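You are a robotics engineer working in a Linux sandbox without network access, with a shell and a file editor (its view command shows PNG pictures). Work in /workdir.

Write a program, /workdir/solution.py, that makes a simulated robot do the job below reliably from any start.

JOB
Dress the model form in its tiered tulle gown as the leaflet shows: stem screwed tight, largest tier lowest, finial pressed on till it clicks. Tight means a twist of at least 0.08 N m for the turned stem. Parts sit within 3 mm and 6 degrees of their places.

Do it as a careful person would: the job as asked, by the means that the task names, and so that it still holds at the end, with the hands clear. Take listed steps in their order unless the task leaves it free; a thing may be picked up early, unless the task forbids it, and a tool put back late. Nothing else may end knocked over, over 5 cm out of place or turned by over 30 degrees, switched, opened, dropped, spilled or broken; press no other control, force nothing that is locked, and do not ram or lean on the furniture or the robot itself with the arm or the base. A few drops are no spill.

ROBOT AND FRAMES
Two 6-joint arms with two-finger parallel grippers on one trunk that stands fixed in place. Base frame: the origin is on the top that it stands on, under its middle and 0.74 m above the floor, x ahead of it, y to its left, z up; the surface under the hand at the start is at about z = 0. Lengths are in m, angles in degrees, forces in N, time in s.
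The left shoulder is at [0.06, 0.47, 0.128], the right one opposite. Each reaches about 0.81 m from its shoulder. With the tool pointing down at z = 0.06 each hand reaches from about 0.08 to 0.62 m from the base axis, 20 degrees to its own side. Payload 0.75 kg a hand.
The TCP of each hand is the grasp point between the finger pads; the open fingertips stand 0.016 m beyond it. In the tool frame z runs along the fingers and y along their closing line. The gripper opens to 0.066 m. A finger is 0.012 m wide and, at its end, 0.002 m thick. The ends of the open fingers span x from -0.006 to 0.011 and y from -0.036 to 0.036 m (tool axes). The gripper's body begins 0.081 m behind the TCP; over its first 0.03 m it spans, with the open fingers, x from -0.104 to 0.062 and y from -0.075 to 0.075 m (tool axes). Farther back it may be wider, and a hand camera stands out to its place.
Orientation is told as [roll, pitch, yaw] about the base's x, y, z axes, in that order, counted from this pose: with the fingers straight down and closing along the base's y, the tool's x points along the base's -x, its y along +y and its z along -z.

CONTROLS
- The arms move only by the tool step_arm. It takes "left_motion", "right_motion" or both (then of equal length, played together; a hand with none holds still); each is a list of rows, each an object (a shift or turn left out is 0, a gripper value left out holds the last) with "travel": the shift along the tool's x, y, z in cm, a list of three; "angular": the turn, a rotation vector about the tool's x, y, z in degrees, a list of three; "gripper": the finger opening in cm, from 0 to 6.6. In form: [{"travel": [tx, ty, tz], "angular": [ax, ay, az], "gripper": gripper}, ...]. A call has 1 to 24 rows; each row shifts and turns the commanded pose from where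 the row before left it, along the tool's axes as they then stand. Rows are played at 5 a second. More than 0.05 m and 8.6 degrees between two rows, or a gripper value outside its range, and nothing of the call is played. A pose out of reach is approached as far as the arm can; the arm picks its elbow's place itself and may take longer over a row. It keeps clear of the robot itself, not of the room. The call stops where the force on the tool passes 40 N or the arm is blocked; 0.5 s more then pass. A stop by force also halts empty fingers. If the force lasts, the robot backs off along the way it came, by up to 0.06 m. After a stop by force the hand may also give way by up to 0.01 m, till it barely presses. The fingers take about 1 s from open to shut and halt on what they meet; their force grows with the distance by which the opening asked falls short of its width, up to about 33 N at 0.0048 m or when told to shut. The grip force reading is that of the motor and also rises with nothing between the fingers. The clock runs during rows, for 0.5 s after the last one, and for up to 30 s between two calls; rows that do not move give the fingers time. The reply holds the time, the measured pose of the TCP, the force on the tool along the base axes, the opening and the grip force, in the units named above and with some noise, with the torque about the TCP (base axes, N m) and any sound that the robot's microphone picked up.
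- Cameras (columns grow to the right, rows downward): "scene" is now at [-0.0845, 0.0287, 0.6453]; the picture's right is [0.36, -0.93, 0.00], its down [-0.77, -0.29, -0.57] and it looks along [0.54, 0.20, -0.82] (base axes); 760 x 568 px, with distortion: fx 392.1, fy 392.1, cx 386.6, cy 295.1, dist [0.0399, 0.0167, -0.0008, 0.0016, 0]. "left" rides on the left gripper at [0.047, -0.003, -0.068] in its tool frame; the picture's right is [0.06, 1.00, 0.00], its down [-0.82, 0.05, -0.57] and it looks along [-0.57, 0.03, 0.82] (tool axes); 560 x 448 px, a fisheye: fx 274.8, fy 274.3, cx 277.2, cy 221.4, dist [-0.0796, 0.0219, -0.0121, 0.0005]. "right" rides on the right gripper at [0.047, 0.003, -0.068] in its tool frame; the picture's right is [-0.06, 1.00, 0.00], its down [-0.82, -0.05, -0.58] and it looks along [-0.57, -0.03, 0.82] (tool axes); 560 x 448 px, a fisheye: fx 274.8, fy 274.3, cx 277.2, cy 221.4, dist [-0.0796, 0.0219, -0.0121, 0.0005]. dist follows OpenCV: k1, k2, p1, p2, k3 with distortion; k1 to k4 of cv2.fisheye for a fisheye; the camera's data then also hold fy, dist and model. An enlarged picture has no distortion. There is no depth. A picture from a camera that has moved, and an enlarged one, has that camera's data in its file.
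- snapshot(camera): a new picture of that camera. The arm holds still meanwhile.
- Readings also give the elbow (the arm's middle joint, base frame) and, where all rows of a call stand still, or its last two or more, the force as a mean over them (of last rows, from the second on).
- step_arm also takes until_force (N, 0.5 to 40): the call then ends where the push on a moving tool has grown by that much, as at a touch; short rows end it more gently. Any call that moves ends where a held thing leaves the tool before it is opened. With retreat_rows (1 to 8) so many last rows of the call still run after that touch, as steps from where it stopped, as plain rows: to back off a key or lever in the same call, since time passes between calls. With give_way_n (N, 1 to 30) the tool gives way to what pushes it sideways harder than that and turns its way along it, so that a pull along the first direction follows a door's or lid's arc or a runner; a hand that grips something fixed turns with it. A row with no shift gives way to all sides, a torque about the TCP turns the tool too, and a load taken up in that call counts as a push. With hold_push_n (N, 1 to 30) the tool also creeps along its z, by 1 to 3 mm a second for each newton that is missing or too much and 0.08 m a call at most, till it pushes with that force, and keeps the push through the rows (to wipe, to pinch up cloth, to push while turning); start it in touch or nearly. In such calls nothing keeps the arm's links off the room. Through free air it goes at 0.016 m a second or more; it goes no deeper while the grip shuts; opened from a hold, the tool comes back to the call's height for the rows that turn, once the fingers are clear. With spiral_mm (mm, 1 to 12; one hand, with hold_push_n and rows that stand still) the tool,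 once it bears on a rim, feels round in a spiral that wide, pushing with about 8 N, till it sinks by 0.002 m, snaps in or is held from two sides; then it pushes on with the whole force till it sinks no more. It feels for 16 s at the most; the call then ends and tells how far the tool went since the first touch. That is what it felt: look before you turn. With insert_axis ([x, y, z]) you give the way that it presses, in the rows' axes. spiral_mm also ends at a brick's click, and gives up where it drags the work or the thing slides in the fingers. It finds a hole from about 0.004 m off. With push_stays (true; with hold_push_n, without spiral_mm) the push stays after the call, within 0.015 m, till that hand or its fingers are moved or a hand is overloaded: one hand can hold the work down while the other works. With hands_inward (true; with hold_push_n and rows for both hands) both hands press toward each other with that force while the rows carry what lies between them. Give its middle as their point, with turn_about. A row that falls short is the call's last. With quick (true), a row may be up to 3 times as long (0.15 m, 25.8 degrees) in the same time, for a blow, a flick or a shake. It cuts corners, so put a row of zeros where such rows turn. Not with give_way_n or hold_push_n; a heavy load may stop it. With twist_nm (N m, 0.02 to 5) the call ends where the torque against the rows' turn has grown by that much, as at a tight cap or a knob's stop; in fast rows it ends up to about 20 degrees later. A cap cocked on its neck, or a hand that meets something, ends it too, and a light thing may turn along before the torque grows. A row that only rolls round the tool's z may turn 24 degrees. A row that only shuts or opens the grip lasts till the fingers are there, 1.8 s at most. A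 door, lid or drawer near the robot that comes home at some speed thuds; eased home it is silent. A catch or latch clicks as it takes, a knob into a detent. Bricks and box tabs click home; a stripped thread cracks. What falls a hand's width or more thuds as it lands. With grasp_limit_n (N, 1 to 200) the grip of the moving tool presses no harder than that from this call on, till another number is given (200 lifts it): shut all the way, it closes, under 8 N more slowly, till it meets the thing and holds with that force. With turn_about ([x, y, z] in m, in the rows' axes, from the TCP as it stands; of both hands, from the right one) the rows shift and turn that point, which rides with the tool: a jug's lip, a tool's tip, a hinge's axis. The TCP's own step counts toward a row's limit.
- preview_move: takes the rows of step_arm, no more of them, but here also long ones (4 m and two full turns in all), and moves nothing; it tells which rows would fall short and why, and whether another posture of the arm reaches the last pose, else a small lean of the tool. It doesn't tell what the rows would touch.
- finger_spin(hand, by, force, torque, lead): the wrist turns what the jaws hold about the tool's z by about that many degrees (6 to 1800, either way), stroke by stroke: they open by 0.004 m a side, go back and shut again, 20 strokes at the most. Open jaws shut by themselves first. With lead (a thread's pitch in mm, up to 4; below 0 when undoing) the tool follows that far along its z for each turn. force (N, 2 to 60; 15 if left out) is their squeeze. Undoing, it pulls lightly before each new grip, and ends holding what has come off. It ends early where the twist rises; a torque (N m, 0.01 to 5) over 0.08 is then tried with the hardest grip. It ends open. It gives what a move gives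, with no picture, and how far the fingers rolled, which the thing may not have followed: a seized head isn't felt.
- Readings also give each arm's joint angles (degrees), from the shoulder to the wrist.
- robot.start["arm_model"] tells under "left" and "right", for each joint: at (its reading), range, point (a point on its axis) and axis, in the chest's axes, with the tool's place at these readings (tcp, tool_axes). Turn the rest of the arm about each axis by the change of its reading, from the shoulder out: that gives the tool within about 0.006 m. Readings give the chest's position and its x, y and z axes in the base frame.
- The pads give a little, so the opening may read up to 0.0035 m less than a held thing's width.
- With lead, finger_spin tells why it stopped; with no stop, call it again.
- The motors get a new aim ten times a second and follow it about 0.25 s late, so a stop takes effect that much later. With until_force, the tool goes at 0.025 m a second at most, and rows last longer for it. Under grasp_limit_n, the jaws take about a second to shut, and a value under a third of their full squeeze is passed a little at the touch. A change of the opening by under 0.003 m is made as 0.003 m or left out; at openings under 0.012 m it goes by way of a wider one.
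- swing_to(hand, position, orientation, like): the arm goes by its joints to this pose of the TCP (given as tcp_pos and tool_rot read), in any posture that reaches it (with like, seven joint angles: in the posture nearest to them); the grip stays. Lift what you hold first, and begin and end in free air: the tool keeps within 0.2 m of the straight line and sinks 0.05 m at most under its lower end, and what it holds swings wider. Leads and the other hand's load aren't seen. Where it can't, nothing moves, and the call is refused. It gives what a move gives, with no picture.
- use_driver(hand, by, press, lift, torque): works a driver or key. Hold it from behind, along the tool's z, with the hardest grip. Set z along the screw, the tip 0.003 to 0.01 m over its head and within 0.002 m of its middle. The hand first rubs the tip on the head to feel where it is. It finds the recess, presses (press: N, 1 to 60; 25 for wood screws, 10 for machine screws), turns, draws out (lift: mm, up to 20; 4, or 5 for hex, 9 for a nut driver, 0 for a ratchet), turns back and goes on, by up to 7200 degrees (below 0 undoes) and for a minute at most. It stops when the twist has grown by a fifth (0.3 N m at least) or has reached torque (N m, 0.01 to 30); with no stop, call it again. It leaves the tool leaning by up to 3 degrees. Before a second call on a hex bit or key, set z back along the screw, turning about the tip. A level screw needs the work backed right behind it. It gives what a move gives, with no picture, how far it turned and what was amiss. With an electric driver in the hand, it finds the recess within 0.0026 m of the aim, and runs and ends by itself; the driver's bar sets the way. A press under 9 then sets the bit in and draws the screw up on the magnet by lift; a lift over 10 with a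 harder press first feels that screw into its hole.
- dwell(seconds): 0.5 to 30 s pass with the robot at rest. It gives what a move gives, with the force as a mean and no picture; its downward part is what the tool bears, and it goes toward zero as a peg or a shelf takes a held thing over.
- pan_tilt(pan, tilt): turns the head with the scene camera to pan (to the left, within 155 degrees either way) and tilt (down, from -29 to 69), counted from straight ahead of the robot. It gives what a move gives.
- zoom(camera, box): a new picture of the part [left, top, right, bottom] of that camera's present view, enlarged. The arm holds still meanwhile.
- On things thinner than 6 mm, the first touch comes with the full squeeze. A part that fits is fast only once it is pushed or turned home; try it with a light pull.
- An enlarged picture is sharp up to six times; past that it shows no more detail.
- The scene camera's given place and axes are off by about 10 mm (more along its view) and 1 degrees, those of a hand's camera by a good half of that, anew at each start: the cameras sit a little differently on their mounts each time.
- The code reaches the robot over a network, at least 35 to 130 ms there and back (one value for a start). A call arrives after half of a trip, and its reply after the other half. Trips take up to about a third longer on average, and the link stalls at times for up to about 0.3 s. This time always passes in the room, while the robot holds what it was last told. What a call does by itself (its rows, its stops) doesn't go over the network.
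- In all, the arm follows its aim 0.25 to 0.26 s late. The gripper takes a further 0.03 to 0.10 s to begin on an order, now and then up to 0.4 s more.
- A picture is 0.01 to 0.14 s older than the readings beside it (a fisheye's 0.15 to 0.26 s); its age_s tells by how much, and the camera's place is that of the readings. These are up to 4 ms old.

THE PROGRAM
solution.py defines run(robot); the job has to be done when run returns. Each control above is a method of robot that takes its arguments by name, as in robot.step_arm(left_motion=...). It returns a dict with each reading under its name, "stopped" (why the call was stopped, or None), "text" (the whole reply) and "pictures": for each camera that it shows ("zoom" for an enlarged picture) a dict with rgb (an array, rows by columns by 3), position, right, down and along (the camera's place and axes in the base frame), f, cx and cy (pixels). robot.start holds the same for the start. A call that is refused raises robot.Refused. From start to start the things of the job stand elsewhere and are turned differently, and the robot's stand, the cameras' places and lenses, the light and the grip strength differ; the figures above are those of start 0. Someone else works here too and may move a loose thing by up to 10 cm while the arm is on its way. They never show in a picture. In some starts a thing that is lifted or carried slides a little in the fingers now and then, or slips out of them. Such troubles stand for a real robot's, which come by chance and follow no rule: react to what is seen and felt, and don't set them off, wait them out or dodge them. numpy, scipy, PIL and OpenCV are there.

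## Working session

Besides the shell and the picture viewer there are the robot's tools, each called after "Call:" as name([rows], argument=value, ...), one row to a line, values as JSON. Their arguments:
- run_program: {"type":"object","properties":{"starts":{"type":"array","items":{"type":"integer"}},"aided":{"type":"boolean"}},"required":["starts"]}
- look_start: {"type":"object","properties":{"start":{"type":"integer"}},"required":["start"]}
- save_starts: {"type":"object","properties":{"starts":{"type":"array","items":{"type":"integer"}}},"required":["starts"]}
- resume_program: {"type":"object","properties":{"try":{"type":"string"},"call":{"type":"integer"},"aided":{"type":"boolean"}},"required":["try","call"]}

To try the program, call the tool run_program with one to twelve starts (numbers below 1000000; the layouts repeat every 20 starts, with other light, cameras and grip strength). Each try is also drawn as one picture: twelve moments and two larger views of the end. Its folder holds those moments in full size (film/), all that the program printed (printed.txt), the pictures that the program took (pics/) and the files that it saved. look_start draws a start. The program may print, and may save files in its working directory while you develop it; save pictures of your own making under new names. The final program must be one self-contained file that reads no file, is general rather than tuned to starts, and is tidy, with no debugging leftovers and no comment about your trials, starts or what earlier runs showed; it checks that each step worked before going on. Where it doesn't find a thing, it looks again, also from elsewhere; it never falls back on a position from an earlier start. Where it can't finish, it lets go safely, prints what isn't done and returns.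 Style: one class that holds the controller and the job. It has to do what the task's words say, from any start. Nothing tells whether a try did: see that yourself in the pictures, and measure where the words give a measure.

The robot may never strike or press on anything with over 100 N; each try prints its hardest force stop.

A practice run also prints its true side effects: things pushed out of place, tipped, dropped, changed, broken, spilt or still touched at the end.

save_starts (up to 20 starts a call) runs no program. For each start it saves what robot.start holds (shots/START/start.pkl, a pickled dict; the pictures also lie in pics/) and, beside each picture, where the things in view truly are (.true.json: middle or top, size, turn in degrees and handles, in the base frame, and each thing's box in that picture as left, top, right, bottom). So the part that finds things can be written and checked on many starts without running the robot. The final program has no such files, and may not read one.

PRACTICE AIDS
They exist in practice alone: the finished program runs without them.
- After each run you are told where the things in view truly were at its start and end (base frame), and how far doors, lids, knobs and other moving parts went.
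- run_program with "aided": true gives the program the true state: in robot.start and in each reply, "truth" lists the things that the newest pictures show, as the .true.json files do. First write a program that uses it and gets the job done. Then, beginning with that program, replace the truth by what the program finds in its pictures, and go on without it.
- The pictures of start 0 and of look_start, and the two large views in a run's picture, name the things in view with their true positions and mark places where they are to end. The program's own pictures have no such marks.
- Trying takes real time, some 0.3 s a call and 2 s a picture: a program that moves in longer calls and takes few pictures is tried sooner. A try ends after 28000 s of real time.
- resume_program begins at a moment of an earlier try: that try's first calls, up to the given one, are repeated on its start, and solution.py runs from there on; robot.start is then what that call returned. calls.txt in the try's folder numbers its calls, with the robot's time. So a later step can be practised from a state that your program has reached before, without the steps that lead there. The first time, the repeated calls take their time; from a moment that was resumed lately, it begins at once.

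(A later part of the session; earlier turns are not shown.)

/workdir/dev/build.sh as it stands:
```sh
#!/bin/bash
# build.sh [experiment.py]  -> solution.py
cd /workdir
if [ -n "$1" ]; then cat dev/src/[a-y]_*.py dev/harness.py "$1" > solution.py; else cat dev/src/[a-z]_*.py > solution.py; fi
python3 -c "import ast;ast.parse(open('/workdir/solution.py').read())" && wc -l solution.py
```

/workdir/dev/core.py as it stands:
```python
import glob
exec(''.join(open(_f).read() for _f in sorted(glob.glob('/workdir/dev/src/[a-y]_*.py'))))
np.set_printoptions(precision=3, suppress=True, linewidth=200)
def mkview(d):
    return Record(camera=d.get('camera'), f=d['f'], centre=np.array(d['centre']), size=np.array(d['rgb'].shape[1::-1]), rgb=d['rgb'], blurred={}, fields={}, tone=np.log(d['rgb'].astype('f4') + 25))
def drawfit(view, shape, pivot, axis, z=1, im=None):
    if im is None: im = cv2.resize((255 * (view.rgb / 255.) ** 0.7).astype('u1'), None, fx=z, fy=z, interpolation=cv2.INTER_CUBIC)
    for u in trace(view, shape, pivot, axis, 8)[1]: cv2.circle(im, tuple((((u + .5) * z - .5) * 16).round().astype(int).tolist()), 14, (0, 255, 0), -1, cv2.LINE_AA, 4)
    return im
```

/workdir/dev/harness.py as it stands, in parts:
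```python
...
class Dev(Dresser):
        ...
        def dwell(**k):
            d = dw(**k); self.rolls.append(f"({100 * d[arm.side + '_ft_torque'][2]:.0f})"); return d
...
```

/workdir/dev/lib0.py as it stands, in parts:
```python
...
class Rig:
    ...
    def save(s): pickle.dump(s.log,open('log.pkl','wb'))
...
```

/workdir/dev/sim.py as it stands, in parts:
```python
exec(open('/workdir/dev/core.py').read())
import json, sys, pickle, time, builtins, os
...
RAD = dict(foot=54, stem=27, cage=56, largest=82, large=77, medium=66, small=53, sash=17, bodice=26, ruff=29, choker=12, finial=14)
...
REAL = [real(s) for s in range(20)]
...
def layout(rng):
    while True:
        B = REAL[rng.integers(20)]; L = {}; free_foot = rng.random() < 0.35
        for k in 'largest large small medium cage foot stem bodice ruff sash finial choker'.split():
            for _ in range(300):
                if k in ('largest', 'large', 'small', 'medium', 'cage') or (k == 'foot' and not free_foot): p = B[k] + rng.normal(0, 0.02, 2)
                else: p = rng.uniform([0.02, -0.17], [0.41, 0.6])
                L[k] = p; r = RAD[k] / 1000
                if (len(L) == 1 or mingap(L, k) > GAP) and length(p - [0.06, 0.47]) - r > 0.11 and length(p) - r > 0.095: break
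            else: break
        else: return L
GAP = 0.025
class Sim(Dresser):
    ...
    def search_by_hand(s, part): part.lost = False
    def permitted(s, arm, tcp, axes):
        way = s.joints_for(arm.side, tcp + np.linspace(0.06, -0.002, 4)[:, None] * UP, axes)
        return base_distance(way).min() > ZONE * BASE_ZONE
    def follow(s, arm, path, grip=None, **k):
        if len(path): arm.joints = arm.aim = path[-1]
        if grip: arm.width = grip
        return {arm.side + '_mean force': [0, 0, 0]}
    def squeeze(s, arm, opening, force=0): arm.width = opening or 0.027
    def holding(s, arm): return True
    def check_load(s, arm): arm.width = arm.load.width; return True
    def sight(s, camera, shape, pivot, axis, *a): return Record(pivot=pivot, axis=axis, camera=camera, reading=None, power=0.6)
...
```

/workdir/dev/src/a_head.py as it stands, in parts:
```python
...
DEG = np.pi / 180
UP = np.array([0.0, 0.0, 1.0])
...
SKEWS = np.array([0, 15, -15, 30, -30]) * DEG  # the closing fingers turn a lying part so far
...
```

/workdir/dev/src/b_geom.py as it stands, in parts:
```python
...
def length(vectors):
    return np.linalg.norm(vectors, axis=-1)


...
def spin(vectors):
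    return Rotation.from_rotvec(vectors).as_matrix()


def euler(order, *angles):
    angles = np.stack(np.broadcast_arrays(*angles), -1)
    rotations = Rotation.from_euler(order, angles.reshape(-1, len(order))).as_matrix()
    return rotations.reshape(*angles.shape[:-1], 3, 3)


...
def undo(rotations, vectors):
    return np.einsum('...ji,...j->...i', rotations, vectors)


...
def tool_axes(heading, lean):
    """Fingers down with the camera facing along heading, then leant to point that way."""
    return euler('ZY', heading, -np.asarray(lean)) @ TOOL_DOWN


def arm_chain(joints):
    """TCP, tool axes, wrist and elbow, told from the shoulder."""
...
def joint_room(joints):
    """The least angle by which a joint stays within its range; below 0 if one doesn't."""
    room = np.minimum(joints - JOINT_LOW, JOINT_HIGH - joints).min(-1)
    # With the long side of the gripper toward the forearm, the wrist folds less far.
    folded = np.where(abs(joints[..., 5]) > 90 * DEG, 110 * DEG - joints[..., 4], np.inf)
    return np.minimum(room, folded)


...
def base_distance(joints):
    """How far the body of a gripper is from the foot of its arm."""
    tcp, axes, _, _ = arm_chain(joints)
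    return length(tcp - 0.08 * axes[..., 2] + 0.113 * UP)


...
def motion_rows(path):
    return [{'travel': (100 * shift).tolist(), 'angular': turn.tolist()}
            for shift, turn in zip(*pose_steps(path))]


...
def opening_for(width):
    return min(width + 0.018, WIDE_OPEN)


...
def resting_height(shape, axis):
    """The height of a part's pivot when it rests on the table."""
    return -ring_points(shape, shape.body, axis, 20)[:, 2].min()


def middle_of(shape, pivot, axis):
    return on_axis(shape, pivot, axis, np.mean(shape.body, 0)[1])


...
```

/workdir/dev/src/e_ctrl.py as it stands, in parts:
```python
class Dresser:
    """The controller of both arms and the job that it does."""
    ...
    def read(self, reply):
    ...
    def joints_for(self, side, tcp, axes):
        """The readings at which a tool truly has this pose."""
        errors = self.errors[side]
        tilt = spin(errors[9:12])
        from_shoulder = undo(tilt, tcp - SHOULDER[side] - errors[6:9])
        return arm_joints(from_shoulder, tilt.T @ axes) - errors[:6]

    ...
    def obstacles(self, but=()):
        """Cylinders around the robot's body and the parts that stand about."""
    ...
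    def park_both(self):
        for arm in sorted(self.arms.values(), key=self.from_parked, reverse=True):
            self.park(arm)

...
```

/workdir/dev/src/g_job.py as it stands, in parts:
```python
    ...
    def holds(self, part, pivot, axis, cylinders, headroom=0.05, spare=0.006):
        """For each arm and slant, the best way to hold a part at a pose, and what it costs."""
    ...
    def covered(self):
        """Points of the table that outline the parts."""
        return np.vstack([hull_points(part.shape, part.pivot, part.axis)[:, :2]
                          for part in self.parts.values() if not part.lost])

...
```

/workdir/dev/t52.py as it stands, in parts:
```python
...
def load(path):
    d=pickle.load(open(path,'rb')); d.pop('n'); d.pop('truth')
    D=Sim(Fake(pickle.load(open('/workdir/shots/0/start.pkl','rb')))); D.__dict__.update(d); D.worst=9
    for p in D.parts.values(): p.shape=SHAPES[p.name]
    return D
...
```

```bash
cd /workdir; sed -i 's/^GAP = 0.025/GAP = 0.02/' dev/sim.py; time OMP_NUM_THREADS=1 OPENBLAS_NUM_THREADS=1 timeout 570 python3 dev/sim.py 20 130 | cut -c1-220
```

```text
25 tower 10 moves 11 10s foot [129. 148.] [('choker', 'no hand can get at the pearl choker')] 12
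32 tower 12 moves 16 6s foot [311.  63.] [('ruff', 'the left arm finds no free way')] 2
40 tower 12 moves 20 8s foot [306.  95.] [('choker', 'the left arm finds no free way')] 4
47 tower 1 moves 0 19s foot [243. 122.] [('stem', 'no hand can get at the turned stem')] 12
49 tower 12 moves 17 10s foot [306. 120.] [('finial', 'the left arm finds no free way')] 1
63 tower 12 moves 16 8s foot [314.  -6.] [('choker', 'the right arm finds no free way')] 1
64 tower 12 moves 16 8s foot [274.  81.] [('choker', 'the left arm finds no free way')] 1
70 tower 11 moves 11 21s foot [298.  32.] [('finial', 'no hand can get at the finial')] 12
76 tower 10 moves 11 10s foot [350. 121.] [('choker', 'no hand can get at the pearl choker')] 12
80 tower 10 moves 11 11s foot [156.  54.] [('choker', 'no hand can get at the pearl choker')] 12
79 tower 1 moves 0 21s foot [ 381. -126.] [('stem', 'no hand can get at the turned stem')] 12
84 tower 10 moves 10 8s foot [287.  74.] [('choker', 'no hand can get at the pearl choker')] 12
83 tower 7 moves 9 13s foot [291. 137.] [('sash', 'no hand can get at the satin sash')] 12
86 tower 7 moves 8 12s foot [154. 125.] [('sash', 'no hand can get at the satin sash')] 12
90 tower 12 moves 15 9s foot [305. 115.] [('finial', 'the left arm finds no free way')] 1
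91 tower 11 moves 12 25s foot [321. 100.] [('finial', 'no hand can get at the finial')] 12
94 tower 11 moves 13 27s foot [263. 105.] [('finial', 'no hand can get at the finial')] 12
99 tower 12 moves 18 7s foot [302.  71.] [('ruff', 'the left arm finds no free way')] 5
103 tower 10 moves 12 10s foot [102. 143.] [('choker', 'no hand can get at the pearl choker')] 12
112 tower 7 moves 9 12s foot [254.  73.] [('sash', 'no hand can get at the satin sash')] 12
118 tower 10 moves 10 9s foot [254. -13.] [('choker', 'no hand can get at the pearl choker')] 12
119 tower 7 moves 9 13s foot [308. 152.] [('sash', 'no hand can get at the satin sash')] 12
120 tower 7 moves 9 11s foot [264. 136.] [('sash', 'no hand can get at the satin sash')] 12
126 tower 10 moves 11 8s foot [240.  39.] [('choker', 'no hand can get at the pearl choker')] 12
124 tower 11 moves 12 24s foot [246.  58.] [('finial', 'no hand can get at the finial')] 12
110 done 92 moves [ 2  0  0  0  0  0  0  0  1  4  2  5 10 16 31 26  8  3  1  0  1] span [  0. 139. 280.]
real	7m8.895s
user	13m53.556s
sys	0m10.655s
```

```bash
cd /workdir; python3 - <<'E'
__name__ = 'x'
exec(open('/workdir/dev/sim.py').read())
R = pickle.load(open('/tmp/sim_20.pkl', 'rb'))
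for r in sorted(R, key=lambda r: r['seed']):
    if r['msg']:
        k = r['msg'][-1][0]; L = r['L']; p = L[k]
        near = sorted((length(L[k] - L[j]) - (RAD[k] + RAD[j]) / 1000, j) for j in L if j != k)[:2]
        print(r['seed'], r['n'], k, (1000 * p).round(), f"left {1000 * length(p - [0.06, 0.47]):.0f} pole {1000 * length(p):.0f} foot {1000 * length(p - L['foot']):.0f}", [(j, round(1000 * g)) for g, j in near])
print('real: left', sorted((round(1000 * length(L[k] - [0.06, 0.47])), k, s) for s, L in enumerate(REAL) for k in L)[:20])
print('real: pole', sorted((round(1000 * length(L[k])), k, s) for s, L in enumerate(REAL) for k in L)[:10])
import matplotlib
E
sed -n '/^def joint_room/,/^def pose_steps/p;/^def hand_points/,/^def on_axis/p' dev/src/b_geom.py
```

```text
25 10 choker [100. 348.] left 129 pole 362 foot 201 [('ruff', 34), ('bodice', 84)]
32 12 ruff [  83. -119.] left 589 pole 145 foot 291 [('cage', 39), ('sash', 154)]
40 12 choker [  84. -129.] left 599 pole 153 foot 316 [('cage', 52), ('medium', 193)]
47 1 stem [186. 525.] left 137 pole 557 foot 407 [('bodice', 39), ('largest', 142)]
49 12 finial [182. -55.] left 539 pole 190 foot 214 [('cage', 20), ('foot', 146)]
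63 12 choker [  40. -107.] left 577 pole 114 foot 292 [('cage', 55), ('ruff', 192)]
64 12 choker [  71. -154.] left 624 pole 170 foot 310 [('cage', 51), ('medium', 232)]
70 11 finial [173. 554.] left 141 pole 580 foot 537 [('sash', 29), ('bodice', 103)]
76 10 choker [165. 578.] left 150 pole 601 foot 492 [('stem', 117), ('finial', 171)]
79 1 stem [214. 577.] left 188 pole 616 foot 723 [('sash', 51), ('bodice', 61)]
80 10 choker [150. 583.] left 145 pole 602 foot 529 [('stem', 153), ('largest', 217)]
83 7 sash [ 40. 342.] left 129 pole 345 foot 324 [('bodice', 132), ('ruff', 152)]
84 10 choker [149. 591.] left 151 pole 610 foot 536 [('largest', 133), ('ruff', 257)]
86 7 sash [168. 563.] left 142 pole 587 foot 438 [('bodice', 123), ('ruff', 169)]
90 12 finial [  76. -101.] left 571 pole 126 foot 314 [('sash', 83), ('cage', 135)]
91 11 finial [184. 451.] left 125 pole 487 foot 377 [('choker', 43), ('largest', 111)]
94 11 finial [184. 449.] left 125 pole 485 foot 353 [('largest', 101), ('choker', 185)]
99 12 ruff [  96. -117.] left 588 pole 151 foot 280 [('cage', 64), ('finial', 97)]
103 10 choker [ 84. 590.] left 123 pole 596 foot 447 [('sash', 106), ('largest', 271)]
112 7 sash [162. 554.] left 132 pole 577 foot 490 [('largest', 135), ('finial', 213)]
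118 10 choker [182. 519.] left 131 pole 550 foot 538 [('largest', 161), ('stem', 186)]
119 7 sash [161. 552.] left 130 pole 575 foot 426 [('largest', 121), ('bodice', 225)]
120 7 sash [130. 587.] left 137 pole 601 foot 470 [('finial', 158), ('ruff', 167)]
124 11 finial [ 92. 595.] left 129 pole 602 foot 558 [('sash', 130), ('largest', 199)]
126 10 choker [ 28. 348.] left 126 pole 349 foot 375 [('bodice', 140), ('stem', 140)]
real: left [(130, 'finial', 6), (135, 'ruff', 2), (139, 'ruff', 7), (142, 'finial', 17), (143, 'bodice', 19), (143, 'ruff', 11), (143, 'sash', 12), (144, 'stem', 16), (145, 'ruff', 13), (146, 'ruff', 8), (154, 'ruff', 14), (159, 'bodice', 8), (163, 'ruff', 0), (165, 'bodice', 13), (188, 'ruff', 16), (189, 'ruff', 15), (190, 'ruff', 4), (192, 'bodice', 3), (192, 'finial', 10), (195, 'bodice', 15)]
real: pole [(121, 'choker', 2), (126, 'sash', 17), (133, 'stem', 10), (141, 'choker', 0), (144, 'cage', 8), (144, 'choker', 14), (150, 'cage', 12), (153, 'cage', 1), (153, 'cage', 11), (159, 'sash', 10)]
def joint_room(joints):
    """The least angle by which a joint stays within its range; below 0 if one doesn't."""
    room = np.minimum(joints - JOINT_LOW, JOINT_HIGH - joints).min(-1)
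    # With the long side of the gripper toward the forearm, the wrist folds less far.
    folded = np.where(abs(joints[..., 5]) > 90 * DEG, 110 * DEG - joints[..., 4], np.inf)
    return np.minimum(room, folded)


def posture_cost(joints):
    """How awkward postures are: a joint near its limit, or the wrist turned far."""
    cramped = np.maximum(1 - joint_room(joints) / (15 * DEG), 0)
    return 2 * cramped ** 2 + 0.15 * joints[..., 5] ** 2 + 0.3 * joints[..., 3] ** 2


def base_distance(joints):
    """How far the body of a gripper is from the foot of its arm."""
    tcp, axes, _, _ = arm_chain(joints)
    return length(tcp - 0.08 * axes[..., 2] + 0.113 * UP)


def pose_steps(path):
def hand_points(opening):
    """Points on the fingers, the camera and the body of a gripper, in tool axes."""
    points = [(x, side * (opening / 2 + y), z) for side in (-1, 1)
              for z, half, thick in ((0.016, 0.005, 0.003), (-0.005, 0.01, 0.012),
                                     (-0.03, 0.014, 0.022), (-0.055, 0.018, 0.03))
              for x in (-half, max(half, 0.011)) for y in (0, thick)]
    points += [(x, y, -0.066) for x in (0.035, 0.056) for y in (-0.015, 0.015)]
    points += [(x, y, z) for x in np.linspace(-0.104, 0.062, 7)
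               for y in np.linspace(-0.075, 0.075, 6) for z in (-0.081, -0.125)
               if z > -0.1 or abs(y) > 0.07 or not -0.1 < x < 0.06]
    points += [(x, y, -0.17) for x in (-0.04, 0.04) for y in (-0.04, 0.04)]
    return np.array(points)


def lowest_point(tcp, axes, opening):
    return tcp[..., 2] + (axes[..., 2, :] @ hand_points(opening).T).min(-1)


def on_axis(shape, pivot, axis, height):Traceback (most recent call last):
  File "<stdin>", line 11, in <module>
ModuleNotFoundError: No module named 'matplotlib'
```

```bash
cd /workdir; sed -n '/^def tool_axes/,/^def joint_room/p;/^def motion_rows/,/^def hand_points/p' dev/src/b_geom.py; cat > dev/e70.py <<'E'
@guard
def run(robot):
    D = Dev(robot); D.park_both(); arm = D.arms['left']; rng = np.random.default_rng(1); out = []; t0 = time.time()
    while len(out) < 1800 and time.time() - t0 < 500:
        r, b = rng.uniform(0.08, 0.18), rng.uniform(-105, 75) * DEG
        tcp = np.array([0.06 + r * np.cos(b), 0.47 + r * np.sin(b), rng.uniform(0.01, 0.05)])
        axes = tool_axes(rng.uniform(0, 2 * np.pi), rng.uniform(-55, 60) * DEG)
        way = D.joints_for('left', tcp + np.linspace(0.06, 0, 4)[:, None] * UP, axes)
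        if joint_room(way).min() < -3 * DEG or base_distance(way).min() > 0.245: continue
        rows = motion_rows(np.vstack([np.linspace(arm.aim, way[0], 4), way[1:]]))
        out.append((tcp, axes, way, robot.preview_move(left_motion=rows)['text']))
    pickle.dump(out, open('zone.pkl', 'wb')); print(len(out))
E
dev/build.sh dev/e70.py
```

```text
def tool_axes(heading, lean):
    """Fingers down with the camera facing along heading, then leant to point that way."""
    return euler('ZY', heading, -np.asarray(lean)) @ TOOL_DOWN


def arm_chain(joints):
    """TCP, tool axes, wrist and elbow, told from the shoulder."""
    turn, lift, bend, twist, pitch, roll = np.moveaxis(joints, -1, 0)
    elbow = euler('ZY', turn, lift) @ UPPER_ARM
    forearm = euler('ZY', turn, lift + bend)
    wrist = elbow + FOREARM * forearm[..., 2]
    axes = forearm @ euler('ZYZ', twist, pitch, roll)
    return wrist + HAND * axes[..., 2], axes, wrist, elbow


def arm_joints(tcp, axes):
    """The inverse of arm_chain. Out of reach, the arm is stretched toward the pose."""
    wrist = tcp - HAND * axes[..., 2]
    upper, span = length(UPPER_ARM), length(wrist)
    kink = np.arctan2(UPPER_ARM[0], UPPER_ARM[2])
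    at_shoulder = np.clip((upper ** 2 + span ** 2 - FOREARM ** 2) / (2 * upper * span), -1, 1)
    at_elbow = np.clip((upper ** 2 + FOREARM ** 2 - span ** 2) / (2 * upper * FOREARM), -1, 1)
    turn = np.arctan2(wrist[..., 1], wrist[..., 0])
    lift = np.arctan2(length(wrist[..., :2]), wrist[..., 2]) - np.arccos(at_shoulder) - kink
    bend = np.pi - np.arccos(at_elbow) + kink
    rest = np.swapaxes(euler('ZY', turn, lift + bend), -1, -2) @ axes
    return np.stack([turn, lift, bend, np.arctan2(rest[..., 1, 2], rest[..., 0, 2]),
                     np.arccos(np.clip(rest[..., 2, 2], -1, 1)),
                     np.arctan2(rest[..., 2, 1], -rest[..., 2, 0])], -1)


def joint_room(joints):
def motion_rows(path):
    return [{'travel': (100 * shift).tolist(), 'angular': turn.tolist()}
            for shift, turn in zip(*pose_steps(path))]


def hand_points(opening):
1968 solution.py
```

Call:
run_program(starts=[6], aided=true)

```text
start 6: the program ran to its end; ended at 242 s after 1803 calls; force stops 0; side effects: none; picture: runs/071_start6/film.png
truly, at the start (base frame, m): model form foot middle [0.271, 0.069, 0.017], turned -67.0 degrees; hoop cage middle [0.202, -0.149, 0.038], turned 5.0 degrees; largest tulle tier middle [0.43, 0.44, 0.056], turned 90.0 degrees; large tulle tier middle [0.44, 0.255, 0.046], turned 90.0 degrees; medium tulle tier middle [0.422, -0.152, 0.04], turned 94.0 degrees; small tulle tier middle [0.459, 0.095, 0.033], turned 85.0 degrees; satin sash middle [0.267, 0.19, 0.014], turned -121.0 degrees; model bodice middle [0.225, 0.279, 0.04], turned 168.0 degrees; neck ruff middle [0.287, 0.475, 0.006], turned -22.0 degrees; pearl choker middle [0.405, -0.009, 0.004], turned 13.0 degrees; turned stem middle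 [0.1, 0.15, 0.014], turned -97.0 degrees; neck finial middle [0.047, 0.341, 0.01], turned -177.0 degrees; double bearing middle [0.295, -0.25, 0.015], turned -90.0 degrees; half bearing middle [0.22, -0.25, 0.008], turned -90.0 degrees; double bearing middle [0.295, -0.306, 0.015], turned -90.0 degrees; half bearing middle [0.22, -0.306, 0.008], turned -90.0 degrees
truly, at the end (base frame, m): model form foot middle [0.271, 0.069, 0.017], turned -67.0 degrees; hoop cage middle [0.202, -0.149, 0.038], turned 5.0 degrees; largest tulle tier middle [0.43, 0.44, 0.056], turned 90.0 degrees; large tulle tier middle [0.44, 0.255, 0.046], turned 90.0 degrees; medium tulle tier middle [0.422, -0.152, 0.04], turned 94.0 degrees; small tulle tier middle [0.459, 0.095, 0.033], turned 85.0 degrees; satin sash middle [0.267, 0.19, 0.014], turned -121.0 degrees; model bodice middle [0.225, 0.279, 0.04], turned 168.0 degrees; neck ruff middle [0.287, 0.475, 0.006], turned -22.0 degrees; pearl choker middle [0.405, -0.009, 0.004], turned 13.0 degrees; turned stem middle [0.1, 0.15, 0.014], turned -97.0 degrees; neck finial middle [0.047, 0.341, 0.01], turned -177.0 degrees; rubber buffer middle [0.295, -0.418, 0.007], turned -90.0 degrees; feed block middle [0.445, -0.5, 0.027], turned -90.0 degrees; half bearing middle [0.22, -0.418, 0.008], turned -90.0 degrees; rubber buffer middle [0.295, -0.362, 0.007], turned -90.0 degrees
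1800
```

```bash
cd /workdir; cat > /tmp/z.py <<'E'
exec(open('/workdir/dev/core.py').read())
import pickle, re, collections
Z = pickle.load(open('runs/071_start6/zone.pkl', 'rb'))
print(collections.Counter(re.sub(r'[-\d.]+', '#', z[3])[:230] for z in Z).most_common(6))
bad = np.array(['body' in z[3] for z in Z]); bd = np.array([base_distance(z[2]).min() for z in Z])
for lo in np.arange(0.13, 0.25, 0.01):
    m = (bd >= lo) & (bd < lo + 0.01)
    if m.any(): print(f'{lo:.2f} n={m.sum()} barred {bad[m].mean():.2f}')
print([z[3][:300] for z in Z if 'body' in z[3]][:2])
E
python3 /tmp/z.py
```

```text
[("left hand would fall short: row #, #, #, # (row #: the arm would meet the robot's body; short by # m and # degrees; no clear posture reaches the last pose from here)", 901), ('every row is in reach', 284), ("left hand would fall short: row #, #, # (row #: the arm would meet the robot's body; short by # m and # degrees; no clear posture reaches the last pose from here)", 196), ("left hand would fall short: row #, # (row #: the arm would meet the robot's body; short by # m and # degrees; no clear posture reaches the last pose from here; it does with the tool turned by [#, #, #] degrees about the base axes)", 120), ("left hand would fall short: row #, #, # (row #: the arm would meet the robot's body; short by # m and # degrees; no clear posture reaches the last pose from here; it does with the tool turned by [#, #, #] degrees about the base ax", 108), ("left hand would fall short: row #, #, #, # (row #: the arm would meet the robot's body; short by # m and # degrees; no clear posture reaches the last pose from here; it does with the tool turned by [#, #, #] degrees about the base", 76)]
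0.13 n=150 barred 1.00
0.14 n=211 barred 1.00
0.15 n=230 barred 1.00
0.16 n=181 barred 0.99
0.17 n=204 barred 0.92
0.18 n=172 barred 0.85
0.19 n=141 barred 0.55
0.20 n=92 barred 0.23
0.21 n=51 barred 0.00
0.22 n=33 barred 0.00
0.23 n=20 barred 0.00
0.24 n=2 barred 0.00
["left hand would fall short: row 3, 4, 5, 6 (row 3: the arm would meet the robot's body; short by 0.047 m and 7.0 degrees; no clear posture reaches the last pose from here)", "left hand would fall short: row 4, 5, 6 (row 4: the arm would meet the robot's body; short by 0.005 m and 0.0 degrees; no clear posture reaches the last pose from here; it does with the tool turned by [-3.0, 14.0, 5.0] degrees about the base axes)"]
```

```bash
cd /workdir; cat > /tmp/z2.py <<'E'
exec(open('/workdir/dev/core.py').read())
import pickle, re
from scipy.optimize import minimize
Z = pickle.load(open('runs/071_start6/zone.pkl', 'rb'))
J, Y = [], []
for tcp, axes, way, text in Z:
    m = re.search(r'fall short: row ([\d, ]+) \(row \d+: ([^;]*)', text)
    if m and 'body' not in m[2]: continue
    rows = [int(x) for x in m[1].split(',')] if m else []
    if rows and rows[0] < 3: continue
    for k in range(4):
        J.append(way[k]); Y.append(k + 3 in rows)
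        if k + 3 in rows: break
J, Y = np.array(J), np.array(Y); print(len(Y), Y.mean())
tcp, axes, wrist, elbow = arm_chain(J); tcp = tcp + [0, 0, 0.128]
def margin(p, K, M, tcp=tcp, axes=axes):
    c = p[:4 * K].reshape(K, 4); b = p[4 * K:].reshape(M, 2)
    pts = tcp[:, None] + np.einsum('nij,kj->nki', axes, c[:, :3])
    d = length(pts[:, :, None] - b[:, :1] * UP) - c[:, 3, None] - b[:, 1]
    return d.reshape(len(tcp), -1)
def loss(p, K, M, s):
    d = margin(p / 100, K, M); m = -0.002 * np.log(np.exp(-d / 0.002).sum(1) + 1e-300)
    return np.logaddexp(0, np.where(Y, m, -m) / s).mean()
rng = np.random.default_rng(0); best = None
for K, M in ((1, 1), (2, 1), (3, 1), (3, 1), (4, 1), (4, 2), (4, 2)):
    p = np.r_[np.c_[rng.normal(0, 2.5, (K, 2)), rng.uniform(-11, -4, K), np.full(K, 6)].ravel(), np.c_[np.linspace(1.5, 8, M), np.linspace(11, 7, M)].ravel()]
    for s in (0.005, 0.0015): p = minimize(loss, p, (K, M, s), method='L-BFGS-B', options=dict(maxiter=80)).x
    acc = ((margin(p / 100, K, M).min(1) < 0) == Y).mean(); print(K, M, f'{acc:.3f}', p.round(1), flush=True)
    if best is None or acc > best[0]: best = acc, p / 100, K, M
pickle.dump(best, open('dev/zone_fit.pkl', 'wb'))
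E
time OMP_NUM_THREADS=1 python3 /tmp/z2.py
```

```text
3423 0.4385042360502483
1 1 0.815 [-0.4  0.  -3.7  6.3  1.3 11.3]
2 1 0.856 [-0.1 -2.5 -3.2  5.5 -0.2  2.5 -3.3  5.6  2.1 10.1]
3 1 0.866 [ -1.2  -0.4 -10.4   8.6   0.2  -3.4  -1.6   4.2   0.3   3.5  -1.6   4.1   1.9  10. ]
3 1 0.866 [  0.3   3.5  -1.6   4.1  -1.2  -0.4 -10.4   8.6   0.2  -3.4  -1.6   4.2   1.9  10. ]
4 1 0.867 [-5.   0.5 -9.3  6.4 -0.1 -3.2 -4.6  6.8  1.1 -4.1  2.   2.5  0.3  3.2 -2.4  6.   2.1  8.7]
4 2 0.869 [-1.2 -0.6 -9.7  8.5  0.3  4.  -4.5  4.9  0.2 -3.5 -1.4  4.3  0.3  3.6  0.5  2.9  1.9  9.8  5.9  4.9]
4 2 0.868 [-1.2 -0.6 -9.7  8.3  0.2 -3.5 -1.4  4.1  0.3  3.6  0.5  2.7  0.3  4.  -4.6  4.8  1.9 10.   5.9  3.9]
real	0m24.961s
user	0m24.429s
sys	0m0.077s
```

```bash
cd /workdir; cat > /tmp/z3.py <<'E'
src = open('/tmp/z2.py').read().split('def margin')[0]; exec(src)
# base = box(es) in the base frame, hand = spheres
def box_dist(p, c, h):
    q = abs(p - c) - h
    return length(np.maximum(q, 0)) + np.minimum(q.max(-1), 0)
def margin(p, K, M, tcp=tcp, axes=axes):
    c = p[:4 * K].reshape(K, 4); c = np.vstack([c, c * [1, -1, 1, 1]]); b = p[4 * K:].reshape(M, 5)
    pts = tcp[:, None] + np.einsum('nij,kj->nki', axes, c[:, :3])
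    return np.hstack([box_dist(pts, np.array([x[0], 0, x[1] - 0.1]), np.r_[x[2:4], 0.1]) - c[:, 3] - x[4] for x in b])
def loss(p, K, M, s):
    d = margin(p / 100, K, M); m = -0.002 * np.log(np.exp(-d / 0.002).sum(1) + 1e-300)
    return np.logaddexp(0, np.where(Y, m, -m) / s).mean()
rng = np.random.default_rng(0); best = None
for K, M in ((2, 1), (3, 1), (3, 2), (4, 2)):
    p = np.r_[np.array([[0, 3.5, 0, 1], [-2, 2, -10, 5], [0, 4, -5, 2], [3, 1, -7, 2]])[:K].ravel(), np.array([[0, 2, 8, 8, 2], [0, 8, 3, 3, 2]])[:M].ravel()]
    for s in (0.005, 0.0015): p = minimize(loss, p, (K, M, s), method='L-BFGS-B', options=dict(maxiter=80)).x
    acc = ((margin(p / 100, K, M).min(1) < 0) == Y).mean(); print(K, M, f'{acc:.3f}', p.round(1), flush=True)
    if best is None or acc > best[0]: best = acc, p / 100, K, M
pickle.dump(best, open('dev/zone_fit.pkl', 'wb'))
d = margin(best[1], *best[2:]).min(1); b = np.degrees(np.arctan2(tcp[:, 1], tcp[:, 0]))
for lo in range(-105, 75, 15):
    m = (b >= lo) & (b < lo + 15); print(lo, m.sum(), f'barred {Y[m].mean():.2f} false free {((d > 0) & Y)[m].mean():.2f} false barred {((d < 0) & ~Y)[m].mean():.2f}')
E
time OMP_NUM_THREADS=1 python3 /tmp/z3.py
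```

```text
3423 0.4385042360502483
2 1 0.876 [ 0.3  3.6 -0.8  3.5 -0.7  2.4 -7.7  7.  -1.4  3.6  4.2  2.5  6.5]
3 1 0.879 [ 0.3  3.5 -0.2  2.3 -1.3 -0.  -9.2  6.9  0.   3.8 -5.   4.3 -2.7  3.6  5.3  2.3  7.5]
3 2 0.879 [ 0.3  3.5 -0.2  2.  -1.3 -0.  -9.1  6.6  0.   3.8 -5.1  4.  -0.9  2.4  7.1  6.8  0.9 -1.2  3.6  3.8  2.3  7.8]
4 2 0.885 [  0.3   3.5  -0.5   3.4  -9.    0.   -5.7   0.5  -0.1   3.7  -5.9   5.6   5.2  -0.1 -12.1   3.4  -1.3   2.9   6.8   6.3   0.6  -1.2   3.7   4.1   2.6   6.3]
-105 289 barred 0.42 false free 0.13 false barred 0.01
-90 270 barred 0.40 false free 0.06 false barred 0.06
-75 286 barred 0.39 false free 0.02 false barred 0.07
-60 301 barred 0.41 false free 0.02 false barred 0.10
-45 311 barred 0.44 false free 0.03 false barred 0.08
-30 262 barred 0.48 false free 0.06 false barred 0.04
-15 294 barred 0.44 false free 0.07 false barred 0.04
0 301 barred 0.43 false free 0.06 false barred 0.05
15 293 barred 0.42 false free 0.05 false barred 0.04
30 265 barred 0.54 false free 0.09 false barred 0.06
45 259 barred 0.48 false free 0.07 false barred 0.05
60 292 barred 0.44 false free 0.08 false barred 0.03
real	0m58.005s
user	0m57.433s
sys	0m0.051s
```

```bash
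cd /workdir; cat > /tmp/z4.py <<'E'
exec(open('/tmp/z3.py').read().split('rng = ')[0])
best = pickle.load(open('dev/zone_fit.pkl', 'rb')); d = margin(best[1], *best[2:]).min(1)
print('margin bins')
for lo in np.arange(-0.03, 0.05, 0.005):
    m = (d >= lo) & (d < lo + 0.005)
    if m.any(): print(f'  {1000*lo:.0f} n={m.sum()} barred {Y[m].mean():.2f}')
ff = (d > 0.008) & Y
print(ff.sum()); print(np.c_[np.degrees(J[ff]).round(), (1000 * tcp[ff]).round(), (1000 * d[ff]).round()][:30].astype(int))
fb = (d < -0.008) & ~Y
print(fb.sum()); print(np.c_[np.degrees(J[fb]).round(), (1000 * tcp[fb]).round(), (1000 * d[fb]).round()][:15].astype(int))
E
python3 /tmp/z4.py
```

```text
3423 0.4385042360502483
margin bins
  -30 n=128 barred 1.00
  -25 n=138 barred 1.00
  -20 n=185 barred 0.98
  -15 n=214 barred 0.92
  -10 n=280 barred 0.82
  -5 n=333 barred 0.67
  0 n=366 barred 0.38
  5 n=326 barred 0.18
  10 n=285 barred 0.04
  15 n=252 barred 0.00
  20 n=207 barred 0.00
  25 n=173 barred 0.00
  30 n=137 barred 0.00
  35 n=90 barred 0.00
  40 n=58 barred 0.00
  45 n=31 barred 0.00
29
[[ -95   -2  137   -3   90   -3  -22 -120   77    9]
 [  65  -36  158   10   49  -48   42  153   49    9]
 [ -78    0  137    3   89    3   37 -118   71    9]
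 [-106  -43  149    2   72  124  -31 -129  102   12]
 [ -84  -27  152  -15   55   95  -27 -169   55   11]
 [ -53  -58  158   25   76   99  120  -25  106   12]
 [ -80   -5  136  -12   94  167  -20 -129   97   14]
 [  41  -35  149    1   72   11   97   89   89    8]
 [-107  -30  153   12   55   98  -16 -165   58   10]
 [  42  -19  140    8   83   15   84  111   95   11]
 [-101  -25  153    5   51  -70  -17 -170   43   10]
 [-127  -43  156   22   64  -85  -27 -146   83   10]
 [  -2  -62  160   18   59  140  142   49  105   11]
 [ -45  -55  155    3   69  163   92  -78   98   11]
 [ -62  -39  157  -30   65  102  -22 -153   81    8]
 [  65  -57  158    8   57  159   42  144   97   11]
 [  -6  -72  161  -12   68 -152  106  -49  101    9]
 [  84   -1  135   -7   96   -7   37  112   94   10]
 [-104  -28  152   12   56  -90   -7 -166   56   10]
 [ -91  -36  149   -9   67  -88  -32 -149   90    8]
 [  71  -57  159   -5   53 -169   63  145   97   10]
 [  16  -16  140   14   82   25  123   85   90   10]
 [-108  -61  156    3   67  170  -29 -122  107   23]
 [ -69  -25  144  -16   79  -38   -2 -144   97   12]
 [ -30  -58  158    3   65  170  112  -54   92   16]
 [ -85  -34  151    1   64 -139   14 -144   74   11]
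 [  80  -61  162  -13   45 -159   61  166  108    9]
 [   2  -17  142   -3   80   -5  130   -4   79   10]
 [  65   -3  135  -15   94  165  100   95   96    8]]
37
[[  51  -34  152  -26   88  139  111   -2  109   -9]
 [ -80   -6  144   24   97 -161   92  -62  108  -15]
 [ -20  -39  149   17   84   46  105   23  108   -9]
 [  27   -5  139   15   98   13   60   88  106   -8]
 [ -73  -48  151    4   79   63   42  -96  107  -10]
 [  15  -40  150  -10   82  142  100   -7  102  -15]
 [  29  -41  149   -4   83  161   90   33  103  -10]
 [ -19  -48  152   -7   76   95   94  -58  101  -19]
 [-109  -31  152   27   84   43   61 -106   99  -12]
 [  78  -45  154  -22   77  -73   90   82  101   -9]
 [ -61  -20  154   37   81   36  143  -16   88   -8]
 [ -22   -7  141  -22   94  160   66 -108  101   -8]
 [ -10  -54  153   -2   80 -138   92  -22  107  -10]
 [ -53  -26  157    2   41  168  109 -137   28  -11]
 [  32  -55  153    2   80  139   74   52  105  -12]]
```

```bash
cd /workdir; cat > dev/e71.py <<'E'
@guard
def run(robot):
    D = Dev(robot); D.park_both(); arm = D.arms['left']; rng = np.random.default_rng(2); P = []
    while len(P) < 600:
        r, b = rng.uniform(0.11, 0.16), rng.uniform(-105, 75) * DEG
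        tcp = np.array([0.06 + r * np.cos(b), 0.47 + r * np.sin(b), rng.uniform(0.015, 0.03)])
        axes = tool_axes(rng.uniform(0, 2 * np.pi), rng.uniform(-45, 57) * DEG)
        way = D.joints_for('left', tcp + np.linspace(0.06, 0, 4)[:, None] * UP, axes)
        if joint_room(way).min() < -1 * DEG or not 0.175 < base_distance(way).min() < 0.225: continue
        P.append((tcp, axes, way))
    out = {}
    for mode in ('wide', 'row', 'narrow'):
        if mode == 'narrow': D.squeeze(arm, 0.038); robot.dwell(seconds=1)
        out[mode] = []
        for tcp, axes, way in P:
            rows = motion_rows(np.vstack([np.linspace(arm.aim, way[0], 4), way[1:]]))
            if mode == 'row': rows[0]['gripper'] = 3.8
            out[mode].append((tcp, axes, way, robot.preview_move(left_motion=rows)['text']))
        print(mode, sum('body' in o[3] for o in out[mode]))
    pickle.dump(out, open('zone.pkl', 'wb'))
E
dev/build.sh dev/e71.py
```

```text
1976 solution.py
```

Call:
run_program(starts=[6], aided=true)

```text
start 6: the program ran to its end; ended at 245 s after 1805 calls; force stops 0; side effects: none; picture: runs/072_start6/film.png
truly, at the start (base frame, m): model form foot middle [0.271, 0.069, 0.017], turned -67.0 degrees; hoop cage middle [0.202, -0.149, 0.038], turned 5.0 degrees; largest tulle tier middle [0.43, 0.44, 0.056], turned 90.0 degrees; large tulle tier middle [0.44, 0.255, 0.046], turned 90.0 degrees; medium tulle tier middle [0.422, -0.152, 0.04], turned 94.0 degrees; small tulle tier middle [0.459, 0.095, 0.033], turned 85.0 degrees; satin sash middle [0.267, 0.19, 0.014], turned -121.0 degrees; model bodice middle [0.225, 0.279, 0.04], turned 168.0 degrees; neck ruff middle [0.287, 0.475, 0.006], turned -22.0 degrees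; pearl choker middle [0.405, -0.009, 0.004], turned 13.0 degrees; turned stem middle [0.1, 0.15, 0.014], turned -97.0 degrees; neck finial middle [0.047, 0.341, 0.01], turned -177.0 degrees; double bearing middle [0.295, -0.25, 0.015], turned -90.0 degrees; half bearing middle [0.22, -0.25, 0.008], turned -90.0 degrees; double bearing middle [0.295, -0.306, 0.015], turned -90.0 degrees; half bearing middle [0.22, -0.306, 0.008], turned -90.0 degrees
truly, at the end (base frame, m): model form foot middle [0.271, 0.069, 0.017], turned -67.0 degrees; hoop cage middle [0.202, -0.149, 0.038], turned 5.0 degrees; largest tulle tier middle [0.43, 0.44, 0.056], turned 90.0 degrees; large tulle tier middle [0.44, 0.255, 0.046], turned 90.0 degrees; medium tulle tier middle [0.422, -0.152, 0.04], turned 94.0 degrees; small tulle tier middle [0.459, 0.095, 0.033], turned 85.0 degrees; satin sash middle [0.267, 0.19, 0.014], turned -121.0 degrees; model bodice middle [0.225, 0.279, 0.04], turned 168.0 degrees; neck ruff middle [0.287, 0.475, 0.006], turned -22.0 degrees; pearl choker middle [0.405, -0.009, 0.004], turned 13.0 degrees; turned stem middle [0.1, 0.15, 0.014], turned -97.0 degrees; neck finial middle [0.047, 0.341, 0.01], turned -177.0 degrees; rubber buffer middle [0.295, -0.418, 0.007], turned -90.0 degrees; feed block middle [0.445, -0.5, 0.027], turned -90.0 degrees; half bearing middle [0.22, -0.418, 0.008], turned -90.0 degrees; rubber buffer middle [0.295, -0.362, 0.007], turned -90.0 degrees
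wide 376
row 376
narrow 288
```

```bash
cd /workdir; cat > /tmp/z5.py <<'E'
exec(open('/workdir/dev/core.py').read())
import pickle, re
from scipy.optimize import minimize
A = pickle.load(open('runs/072_start6/zone.pkl', 'rb'))
Z = [(z, 0.066) for z in pickle.load(open('runs/071_start6/zone.pkl', 'rb')) + A['wide']] + [(z, 0.038) for z in A['narrow']] * 2
J, Y, O = [], [], []
for (tcp, axes, way, text), o in Z:
    m = re.search(r'fall short: row ([\d, ]+) \(row \d+: ([^;]*)', text)
    if m and 'body' not in m[2]: continue
    if base_distance(way[3]) < 0.165 or tcp[2] > 0.04: continue
    J.append(way[3]); Y.append(bool(m)); O.append(o)
J, Y, O = np.array(J), np.array(Y), np.array(O); print(len(Y), Y.mean())
def feats(J, O):
    tcp, axes, _, _ = arm_chain(J); r = length(tcp[..., :2]); u = tcp[..., :2] / r[..., None]
    rad = np.concatenate([u, 0 * u[..., :1]], -1); a = undo(axes, rad); up = axes[..., 2, :]
    return np.stack([(r - 0.13) / 0.02, (tcp[..., 2] + 0.128 - 0.022) / 0.02, a[..., 0], abs(a[..., 1]), a[..., 2] * 2, up[..., 0] * 2, (O - 0.05) / 0.03 + 0 * r, u[..., 0], abs(u[..., 1]), u[..., 1], (base_distance(J) - 0.2) / 0.02], -1)
X = feats(J, O); H = 14; n = X.shape[1]
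def net(p, X):
    W = p[:n * H].reshape(n, H); h = np.tanh(X @ W + p[n * H:n * H + H]); return h @ p[-H - 1:-1] + p[-1], h
def f(p, X, Y):
    z, h = net(p, X); s = np.where(Y, 1, -1); g = -s / (1 + np.exp(np.clip(s * z, -40, 40))); dh = g[:, None] * p[-H - 1:-1] * (1 - h * h)
    return np.logaddexp(0, -s * z).sum() + 0.15 * p @ p, np.r_[(X.T @ dh).ravel(), dh.sum(0), h.T @ g, g.sum()] + 0.3 * p
rng = np.random.default_rng(0); key = (J[:, 0] * 1e6).astype(int) % 5; tr = key > 0
p = minimize(f, rng.normal(0, 0.3, n * H + 2 * H + 1), (X[tr], Y[tr]), jac=True, method='L-BFGS-B', options=dict(maxiter=1500)).x
print('train', ((net(p, X[tr])[0] > 0) == Y[tr]).mean(), 'test', ((net(p, X[~tr])[0] > 0) == Y[~tr]).mean())
p = minimize(f, p, (X, Y), jac=True, method='L-BFGS-B', options=dict(maxiter=1500)).x
np.save('dev/zone_net.npy', p)
E
OMP_NUM_THREADS=1 python3 /tmp/z5.py
python3 - <<'E'
s = open('/workdir/dev/sim.py').read()
z = open('/tmp/z5.py').read()
feats = z[z.index('def feats'):z.index('X = feats')]
net = z[z.index('def net'):z.index('def f(p')]
s = s.replace("GAP = 0.02\n", "GAP = 0.02\nH, n = 14, 11; NET = np.load('/workdir/dev/zone_net.npy')\n" + feats + net + "def barred(J, O): return (base_distance(J) < 0.165) | ((base_distance(J) < 0.225) & (net(NET, feats(J, O))[0] > 0))\n")
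a = s.index("    def permitted"); b = s.index("    def follow")
s = s[:a] + '''    def permitted(s, arm, tcp, axes):
        s.asked = getattr(s, 'asked', 0)
        def preview_move(**k):
            s.asked += 1; return dict(text='body' if barred(s.way[-1], arm.width) else '')
        s.robot.preview_move = preview_move
        def joints_for(*a): s.way = Dresser.joints_for(s, *a); return s.way
        s.joints_for = joints_for
        try: return super().permitted(arm, tcp, axes)
        finally: del s.joints_for
''' + s[b:]
open('/workdir/dev/sim.py', 'w').write(s)
E
cat > dev/t70.py <<'E'
__name__ = 'x'
exec(open('/workdir/dev/sim.py').read())
from multiprocessing import Pool
MODE = sys.argv[1]
def job(a):
    name, r, b, h = a
    S = Sim(REAL[0], np.random.default_rng(0)); part = S.parts[name]
    for o in S.parts.values():
        if o is not part and o.name != 'foot': o.lost = True
    axis = UP if h is None else euler('ZY', (b + h) * DEG, 90 * DEG)[:, 2]
    c = np.array([0.06 + r / 1000 * np.cos(b * DEG), 0.47 + r / 1000 * np.sin(b * DEG)])
    part.axis = axis; part.pivot = np.r_[c - middle_of(part.shape, np.zeros(3), axis)[:2], resting_height(part.shape, axis)]
    S.ground = np.vstack([S.ground, S.covered()]); S.area = ConvexHull(S.ground); S.tower = [S.parts['foot']]
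    for arm in S.arms.values(): arm.calibrated = True; arm.width = 0.066 if MODE == 'wide' else opening_for(part.shape.width / 1000)
    return any(S.holds(part, part.pivot, spin(skew * UP) @ part.axis, S.obstacles([part]), spare=0.003).cost.min() < np.inf for skew in (SKEWS if h is not None else [0]))
RS, BS = (118, 124, 130, 136, 142, 150), (-100, -75, -50, -25, 0, 25, 50)
with Pool(2) as p:
    for name, hs in (('sash', [None]), ('choker', [None]), ('ruff', [None]), ('bodice', [None]), ('finial', [0, 45, 90, 135, 180]), ('stem', [0, 45, 90, 135, 180])):
        for h in hs:
            R = np.array(p.map(job, [(name, r, b, h) for r in RS for b in BS])).reshape(len(RS), -1)
            print(f'{name:7} {str(h):5}', '  '.join(f"{r}:" + ''.join('#' if x else '.' for x in row) for r, row in zip(RS, R)), flush=True)
E
for m in wide own; do echo $m; OMP_NUM_THREADS=1 OPENBLAS_NUM_THREADS=1 timeout 280 python3 dev/t70.py $m; done
```

```text
2376 0.5597643097643098
train 0.9646624472573839 test 0.8833333333333333
wide
ownTraceback (most recent call last):
  File "/workdir/dev/t70.py", line 20, in <module>
    R = np.array(p.map(job, [(name, r, b, h) for r in RS for b in BS])).reshape(len(RS), -1)
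                 ~~~~~^^^^^^^^^^^^^^^^^^^^^^^^^^^^^^^^^^^^^^^^^^^^^^^^
    return self._map_async(func, iterable, mapstar, chunksize).get()
           ~~~~~~~~~~~~~~~~~~~~~~~~~~~~~~~~~~~~~~~~~~~~~~~~~~~~~~~^^
    raise self._value
    put(task)
    ~~~^^^^^^
    self._send_bytes(_ForkingPickler.dumps(obj))
                     ~~~~~~~~~~~~~~~~~~~~~^^^^^
    cls(buf, protocol).dump(obj)
    ~~~~~~~~~~~~~~~~~~~~~~~^^^^^
_pickle.PicklingError: Can't pickle <function job at 0x7f0efea93740>: import of module 'x' failed
Traceback (most recent call last):
  File "/workdir/dev/t70.py", line 20, in <module>
    R = np.array(p.map(job, [(name, r, b, h) for r in RS for b in BS])).reshape(len(RS), -1)
                 ~~~~~^^^^^^^^^^^^^^^^^^^^^^^^^^^^^^^^^^^^^^^^^^^^^^^^
_pickle.PicklingError: Can't pickle <function job at 0x7f9feb693740>: import of module 'x' failed
```

```bash
cd /workdir; sed -i "s|^from multiprocessing import Pool|from multiprocessing import Pool; __name__ = '__main__'|" dev/t70.py; for m in wide own; do echo $m; OMP_NUM_THREADS=1 OPENBLAS_NUM_THREADS=1 timeout 280 python3 dev/t70.py $m 2>&1 | tail -20; done
```

```text
wide
sash    None  118:..#....  124:#####..  130:#######  136:#######  142:#######  150:#######
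choker  None  118:.......  124:###.#..  130:#####..  136:#######  142:#######  150:#######
ruff    None  118:.......  124:#####.#  130:#######  136:#######  142:#######  150:#######
bodice  None  118:#######  124:#######  130:#######  136:#######  142:#######  150:#######
finial  0     118:..#....  124:####.##  130:#######  136:#######  142:#######  150:#######
finial  45    118:.......  124:.###...  130:#######  136:#######  142:#######  150:#######
finial  90    118:.......  124:###.#.#  130:#######  136:#######  142:#######  150:#######
finial  135   118:#######  124:#######  130:#######  136:#######  142:#######  150:#######
finial  180   118:#######  124:#######  130:#######  136:#######  142:#######  150:#######
stem    0     118:#######  124:#######  130:#######  136:#######  142:#######  150:#######
stem    45    118:#######  124:#######  130:#######  136:#######  142:#######  150:#######
stem    90    118:###....  124:###.#.#  130:#######  136:#######  142:#######  150:#######
stem    135   118:.#.....  124:###....  130:#######  136:#######  142:#######  150:#######
stem    180   118:.##..#.  124:#######  130:#######  136:#######  142:#######  150:#######
own
sash    None  118:..#....  124:###.#..  130:#####..  136:#######  142:#######  150:#######
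choker  None  118:.......  124:###.#..  130:#####..  136:#######  142:#######  150:#######
ruff    None  118:....#..  124:###.#.#  130:#####.#  136:#######  142:#######  150:#######
bodice  None  118:#######  124:#######  130:#######  136:#######  142:#######  150:#######
finial  0     118:.......  124:...###.  130:#######  136:#######  142:#######  150:#######
finial  45    118:.......  124:.......  130:#####..  136:#######  142:#######  150:#######
finial  90    118:.......  124:###.#..  130:#####.#  136:#######  142:#######  150:#######
finial  135   118:.#####.  124:#######  130:#######  136:#######  142:#######  150:#######
finial  180   118:#######  124:#######  130:#######  136:#######  142:#######  150:#######
stem    0     118:#######  124:#######  130:#######  136:#######  142:#######  150:#######
stem    45    118:#######  124:#######  130:#######  136:#######  142:#######  150:#######
stem    90    118:.#.....  124:###.#.#  130:#######  136:#######  142:#######  150:#######
stem    135   118:.......  124:.#.....  130:######.  136:#######  142:#######  150:#######
stem    180   118:.......  124:#######  130:#######  136:#######  142:#######  150:#######
```

```bash
cd /workdir; python3 - <<'E'
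s = open('/workdir/dev/sim.py').read()
s = s.replace("else: p = rng.uniform([0.02, -0.17], [0.41, 0.6])", "else: p = np.clip(REAL[rng.integers(20)][k] + rng.normal(0, 0.07, 2), [0.01, -0.18], [0.42, 0.61])")
s = s.replace("- r > 0.11 and length(p) - r > 0.095", "- r > 0.106 and length(p) - r > 0.088")
open('/workdir/dev/sim.py', 'w').write(s)
E
cat > /tmp/rep.py <<'E'
import sys, pickle, numpy as np
from numpy.linalg import norm as length
RAD = dict(foot=54, stem=27, cage=56, largest=82, large=77, medium=66, small=53, sash=17, bodice=26, ruff=29, choker=12, finial=14)
R = pickle.load(open(f'/tmp/sim_{sys.argv[1]}.pkl', 'rb'))
for r in sorted(R, key=lambda r: r['seed']):
    if r['msg']:
        k = r['msg'][-1][0]; L = r['L']; p = L[k]
        near = sorted((length(L[k] - L[j]) - (RAD[k] + RAD[j]) / 1000, j) for j in L if j != k)[:2]
        print(r['seed'], r['n'], k, (1000 * p).round(), f"left {1000 * length(p - [0.06, 0.47]):.0f} pole {1000 * length(p):.0f} foot", (1000 * L['foot']).round(), [(j, round(1000 * g)) for g, j in near], len(r['msg']), r['msg'][-1][1])
E
time OMP_NUM_THREADS=1 OPENBLAS_NUM_THREADS=1 timeout 575 python3 dev/sim.py 200 340 | tail -1; python3 /tmp/rep.py 200
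```

```text
140 done 137 moves [ 1  0  0  0  0  0  0  0  0  0  0  1  5 29 59 32  8  2  1  1  0  1] span [  0. 280. 280.]
249 12 choker [ 126. -124.] left 598 pole 177 foot [337.  97.] [('cage', 31), ('medium', 220)] 5 the left arm finds no free way
284 12 finial [ 98. -42.] left 513 pole 106 foot [279.  99.] [('choker', 20), ('cage', 75)] 2 the left arm finds no free way
297 11 finial [174. 430.] left 121 pole 464 foot [299. 177.] [('choker', 41), ('bodice', 57)] 12 no hand can get at the finial
313 12 choker [146. -37.] left 514 pole 151 foot [259.  34.] [('cage', 38), ('foot', 67)] 6 the left arm finds no free way
326 1 stem [216. 163.] left 345 pole 271 foot [299.   8.] [('cage', 20), ('sash', 44)] 12 no hand can get at the turned stem
330 11 finial [182. 473.] left 122 pole 507 foot [258.  82.] [('sash', 80), ('largest', 146)] 12 no hand can get at the finial
real	8m17.906s
user	16m13.557s
sys	0m4.158s
```

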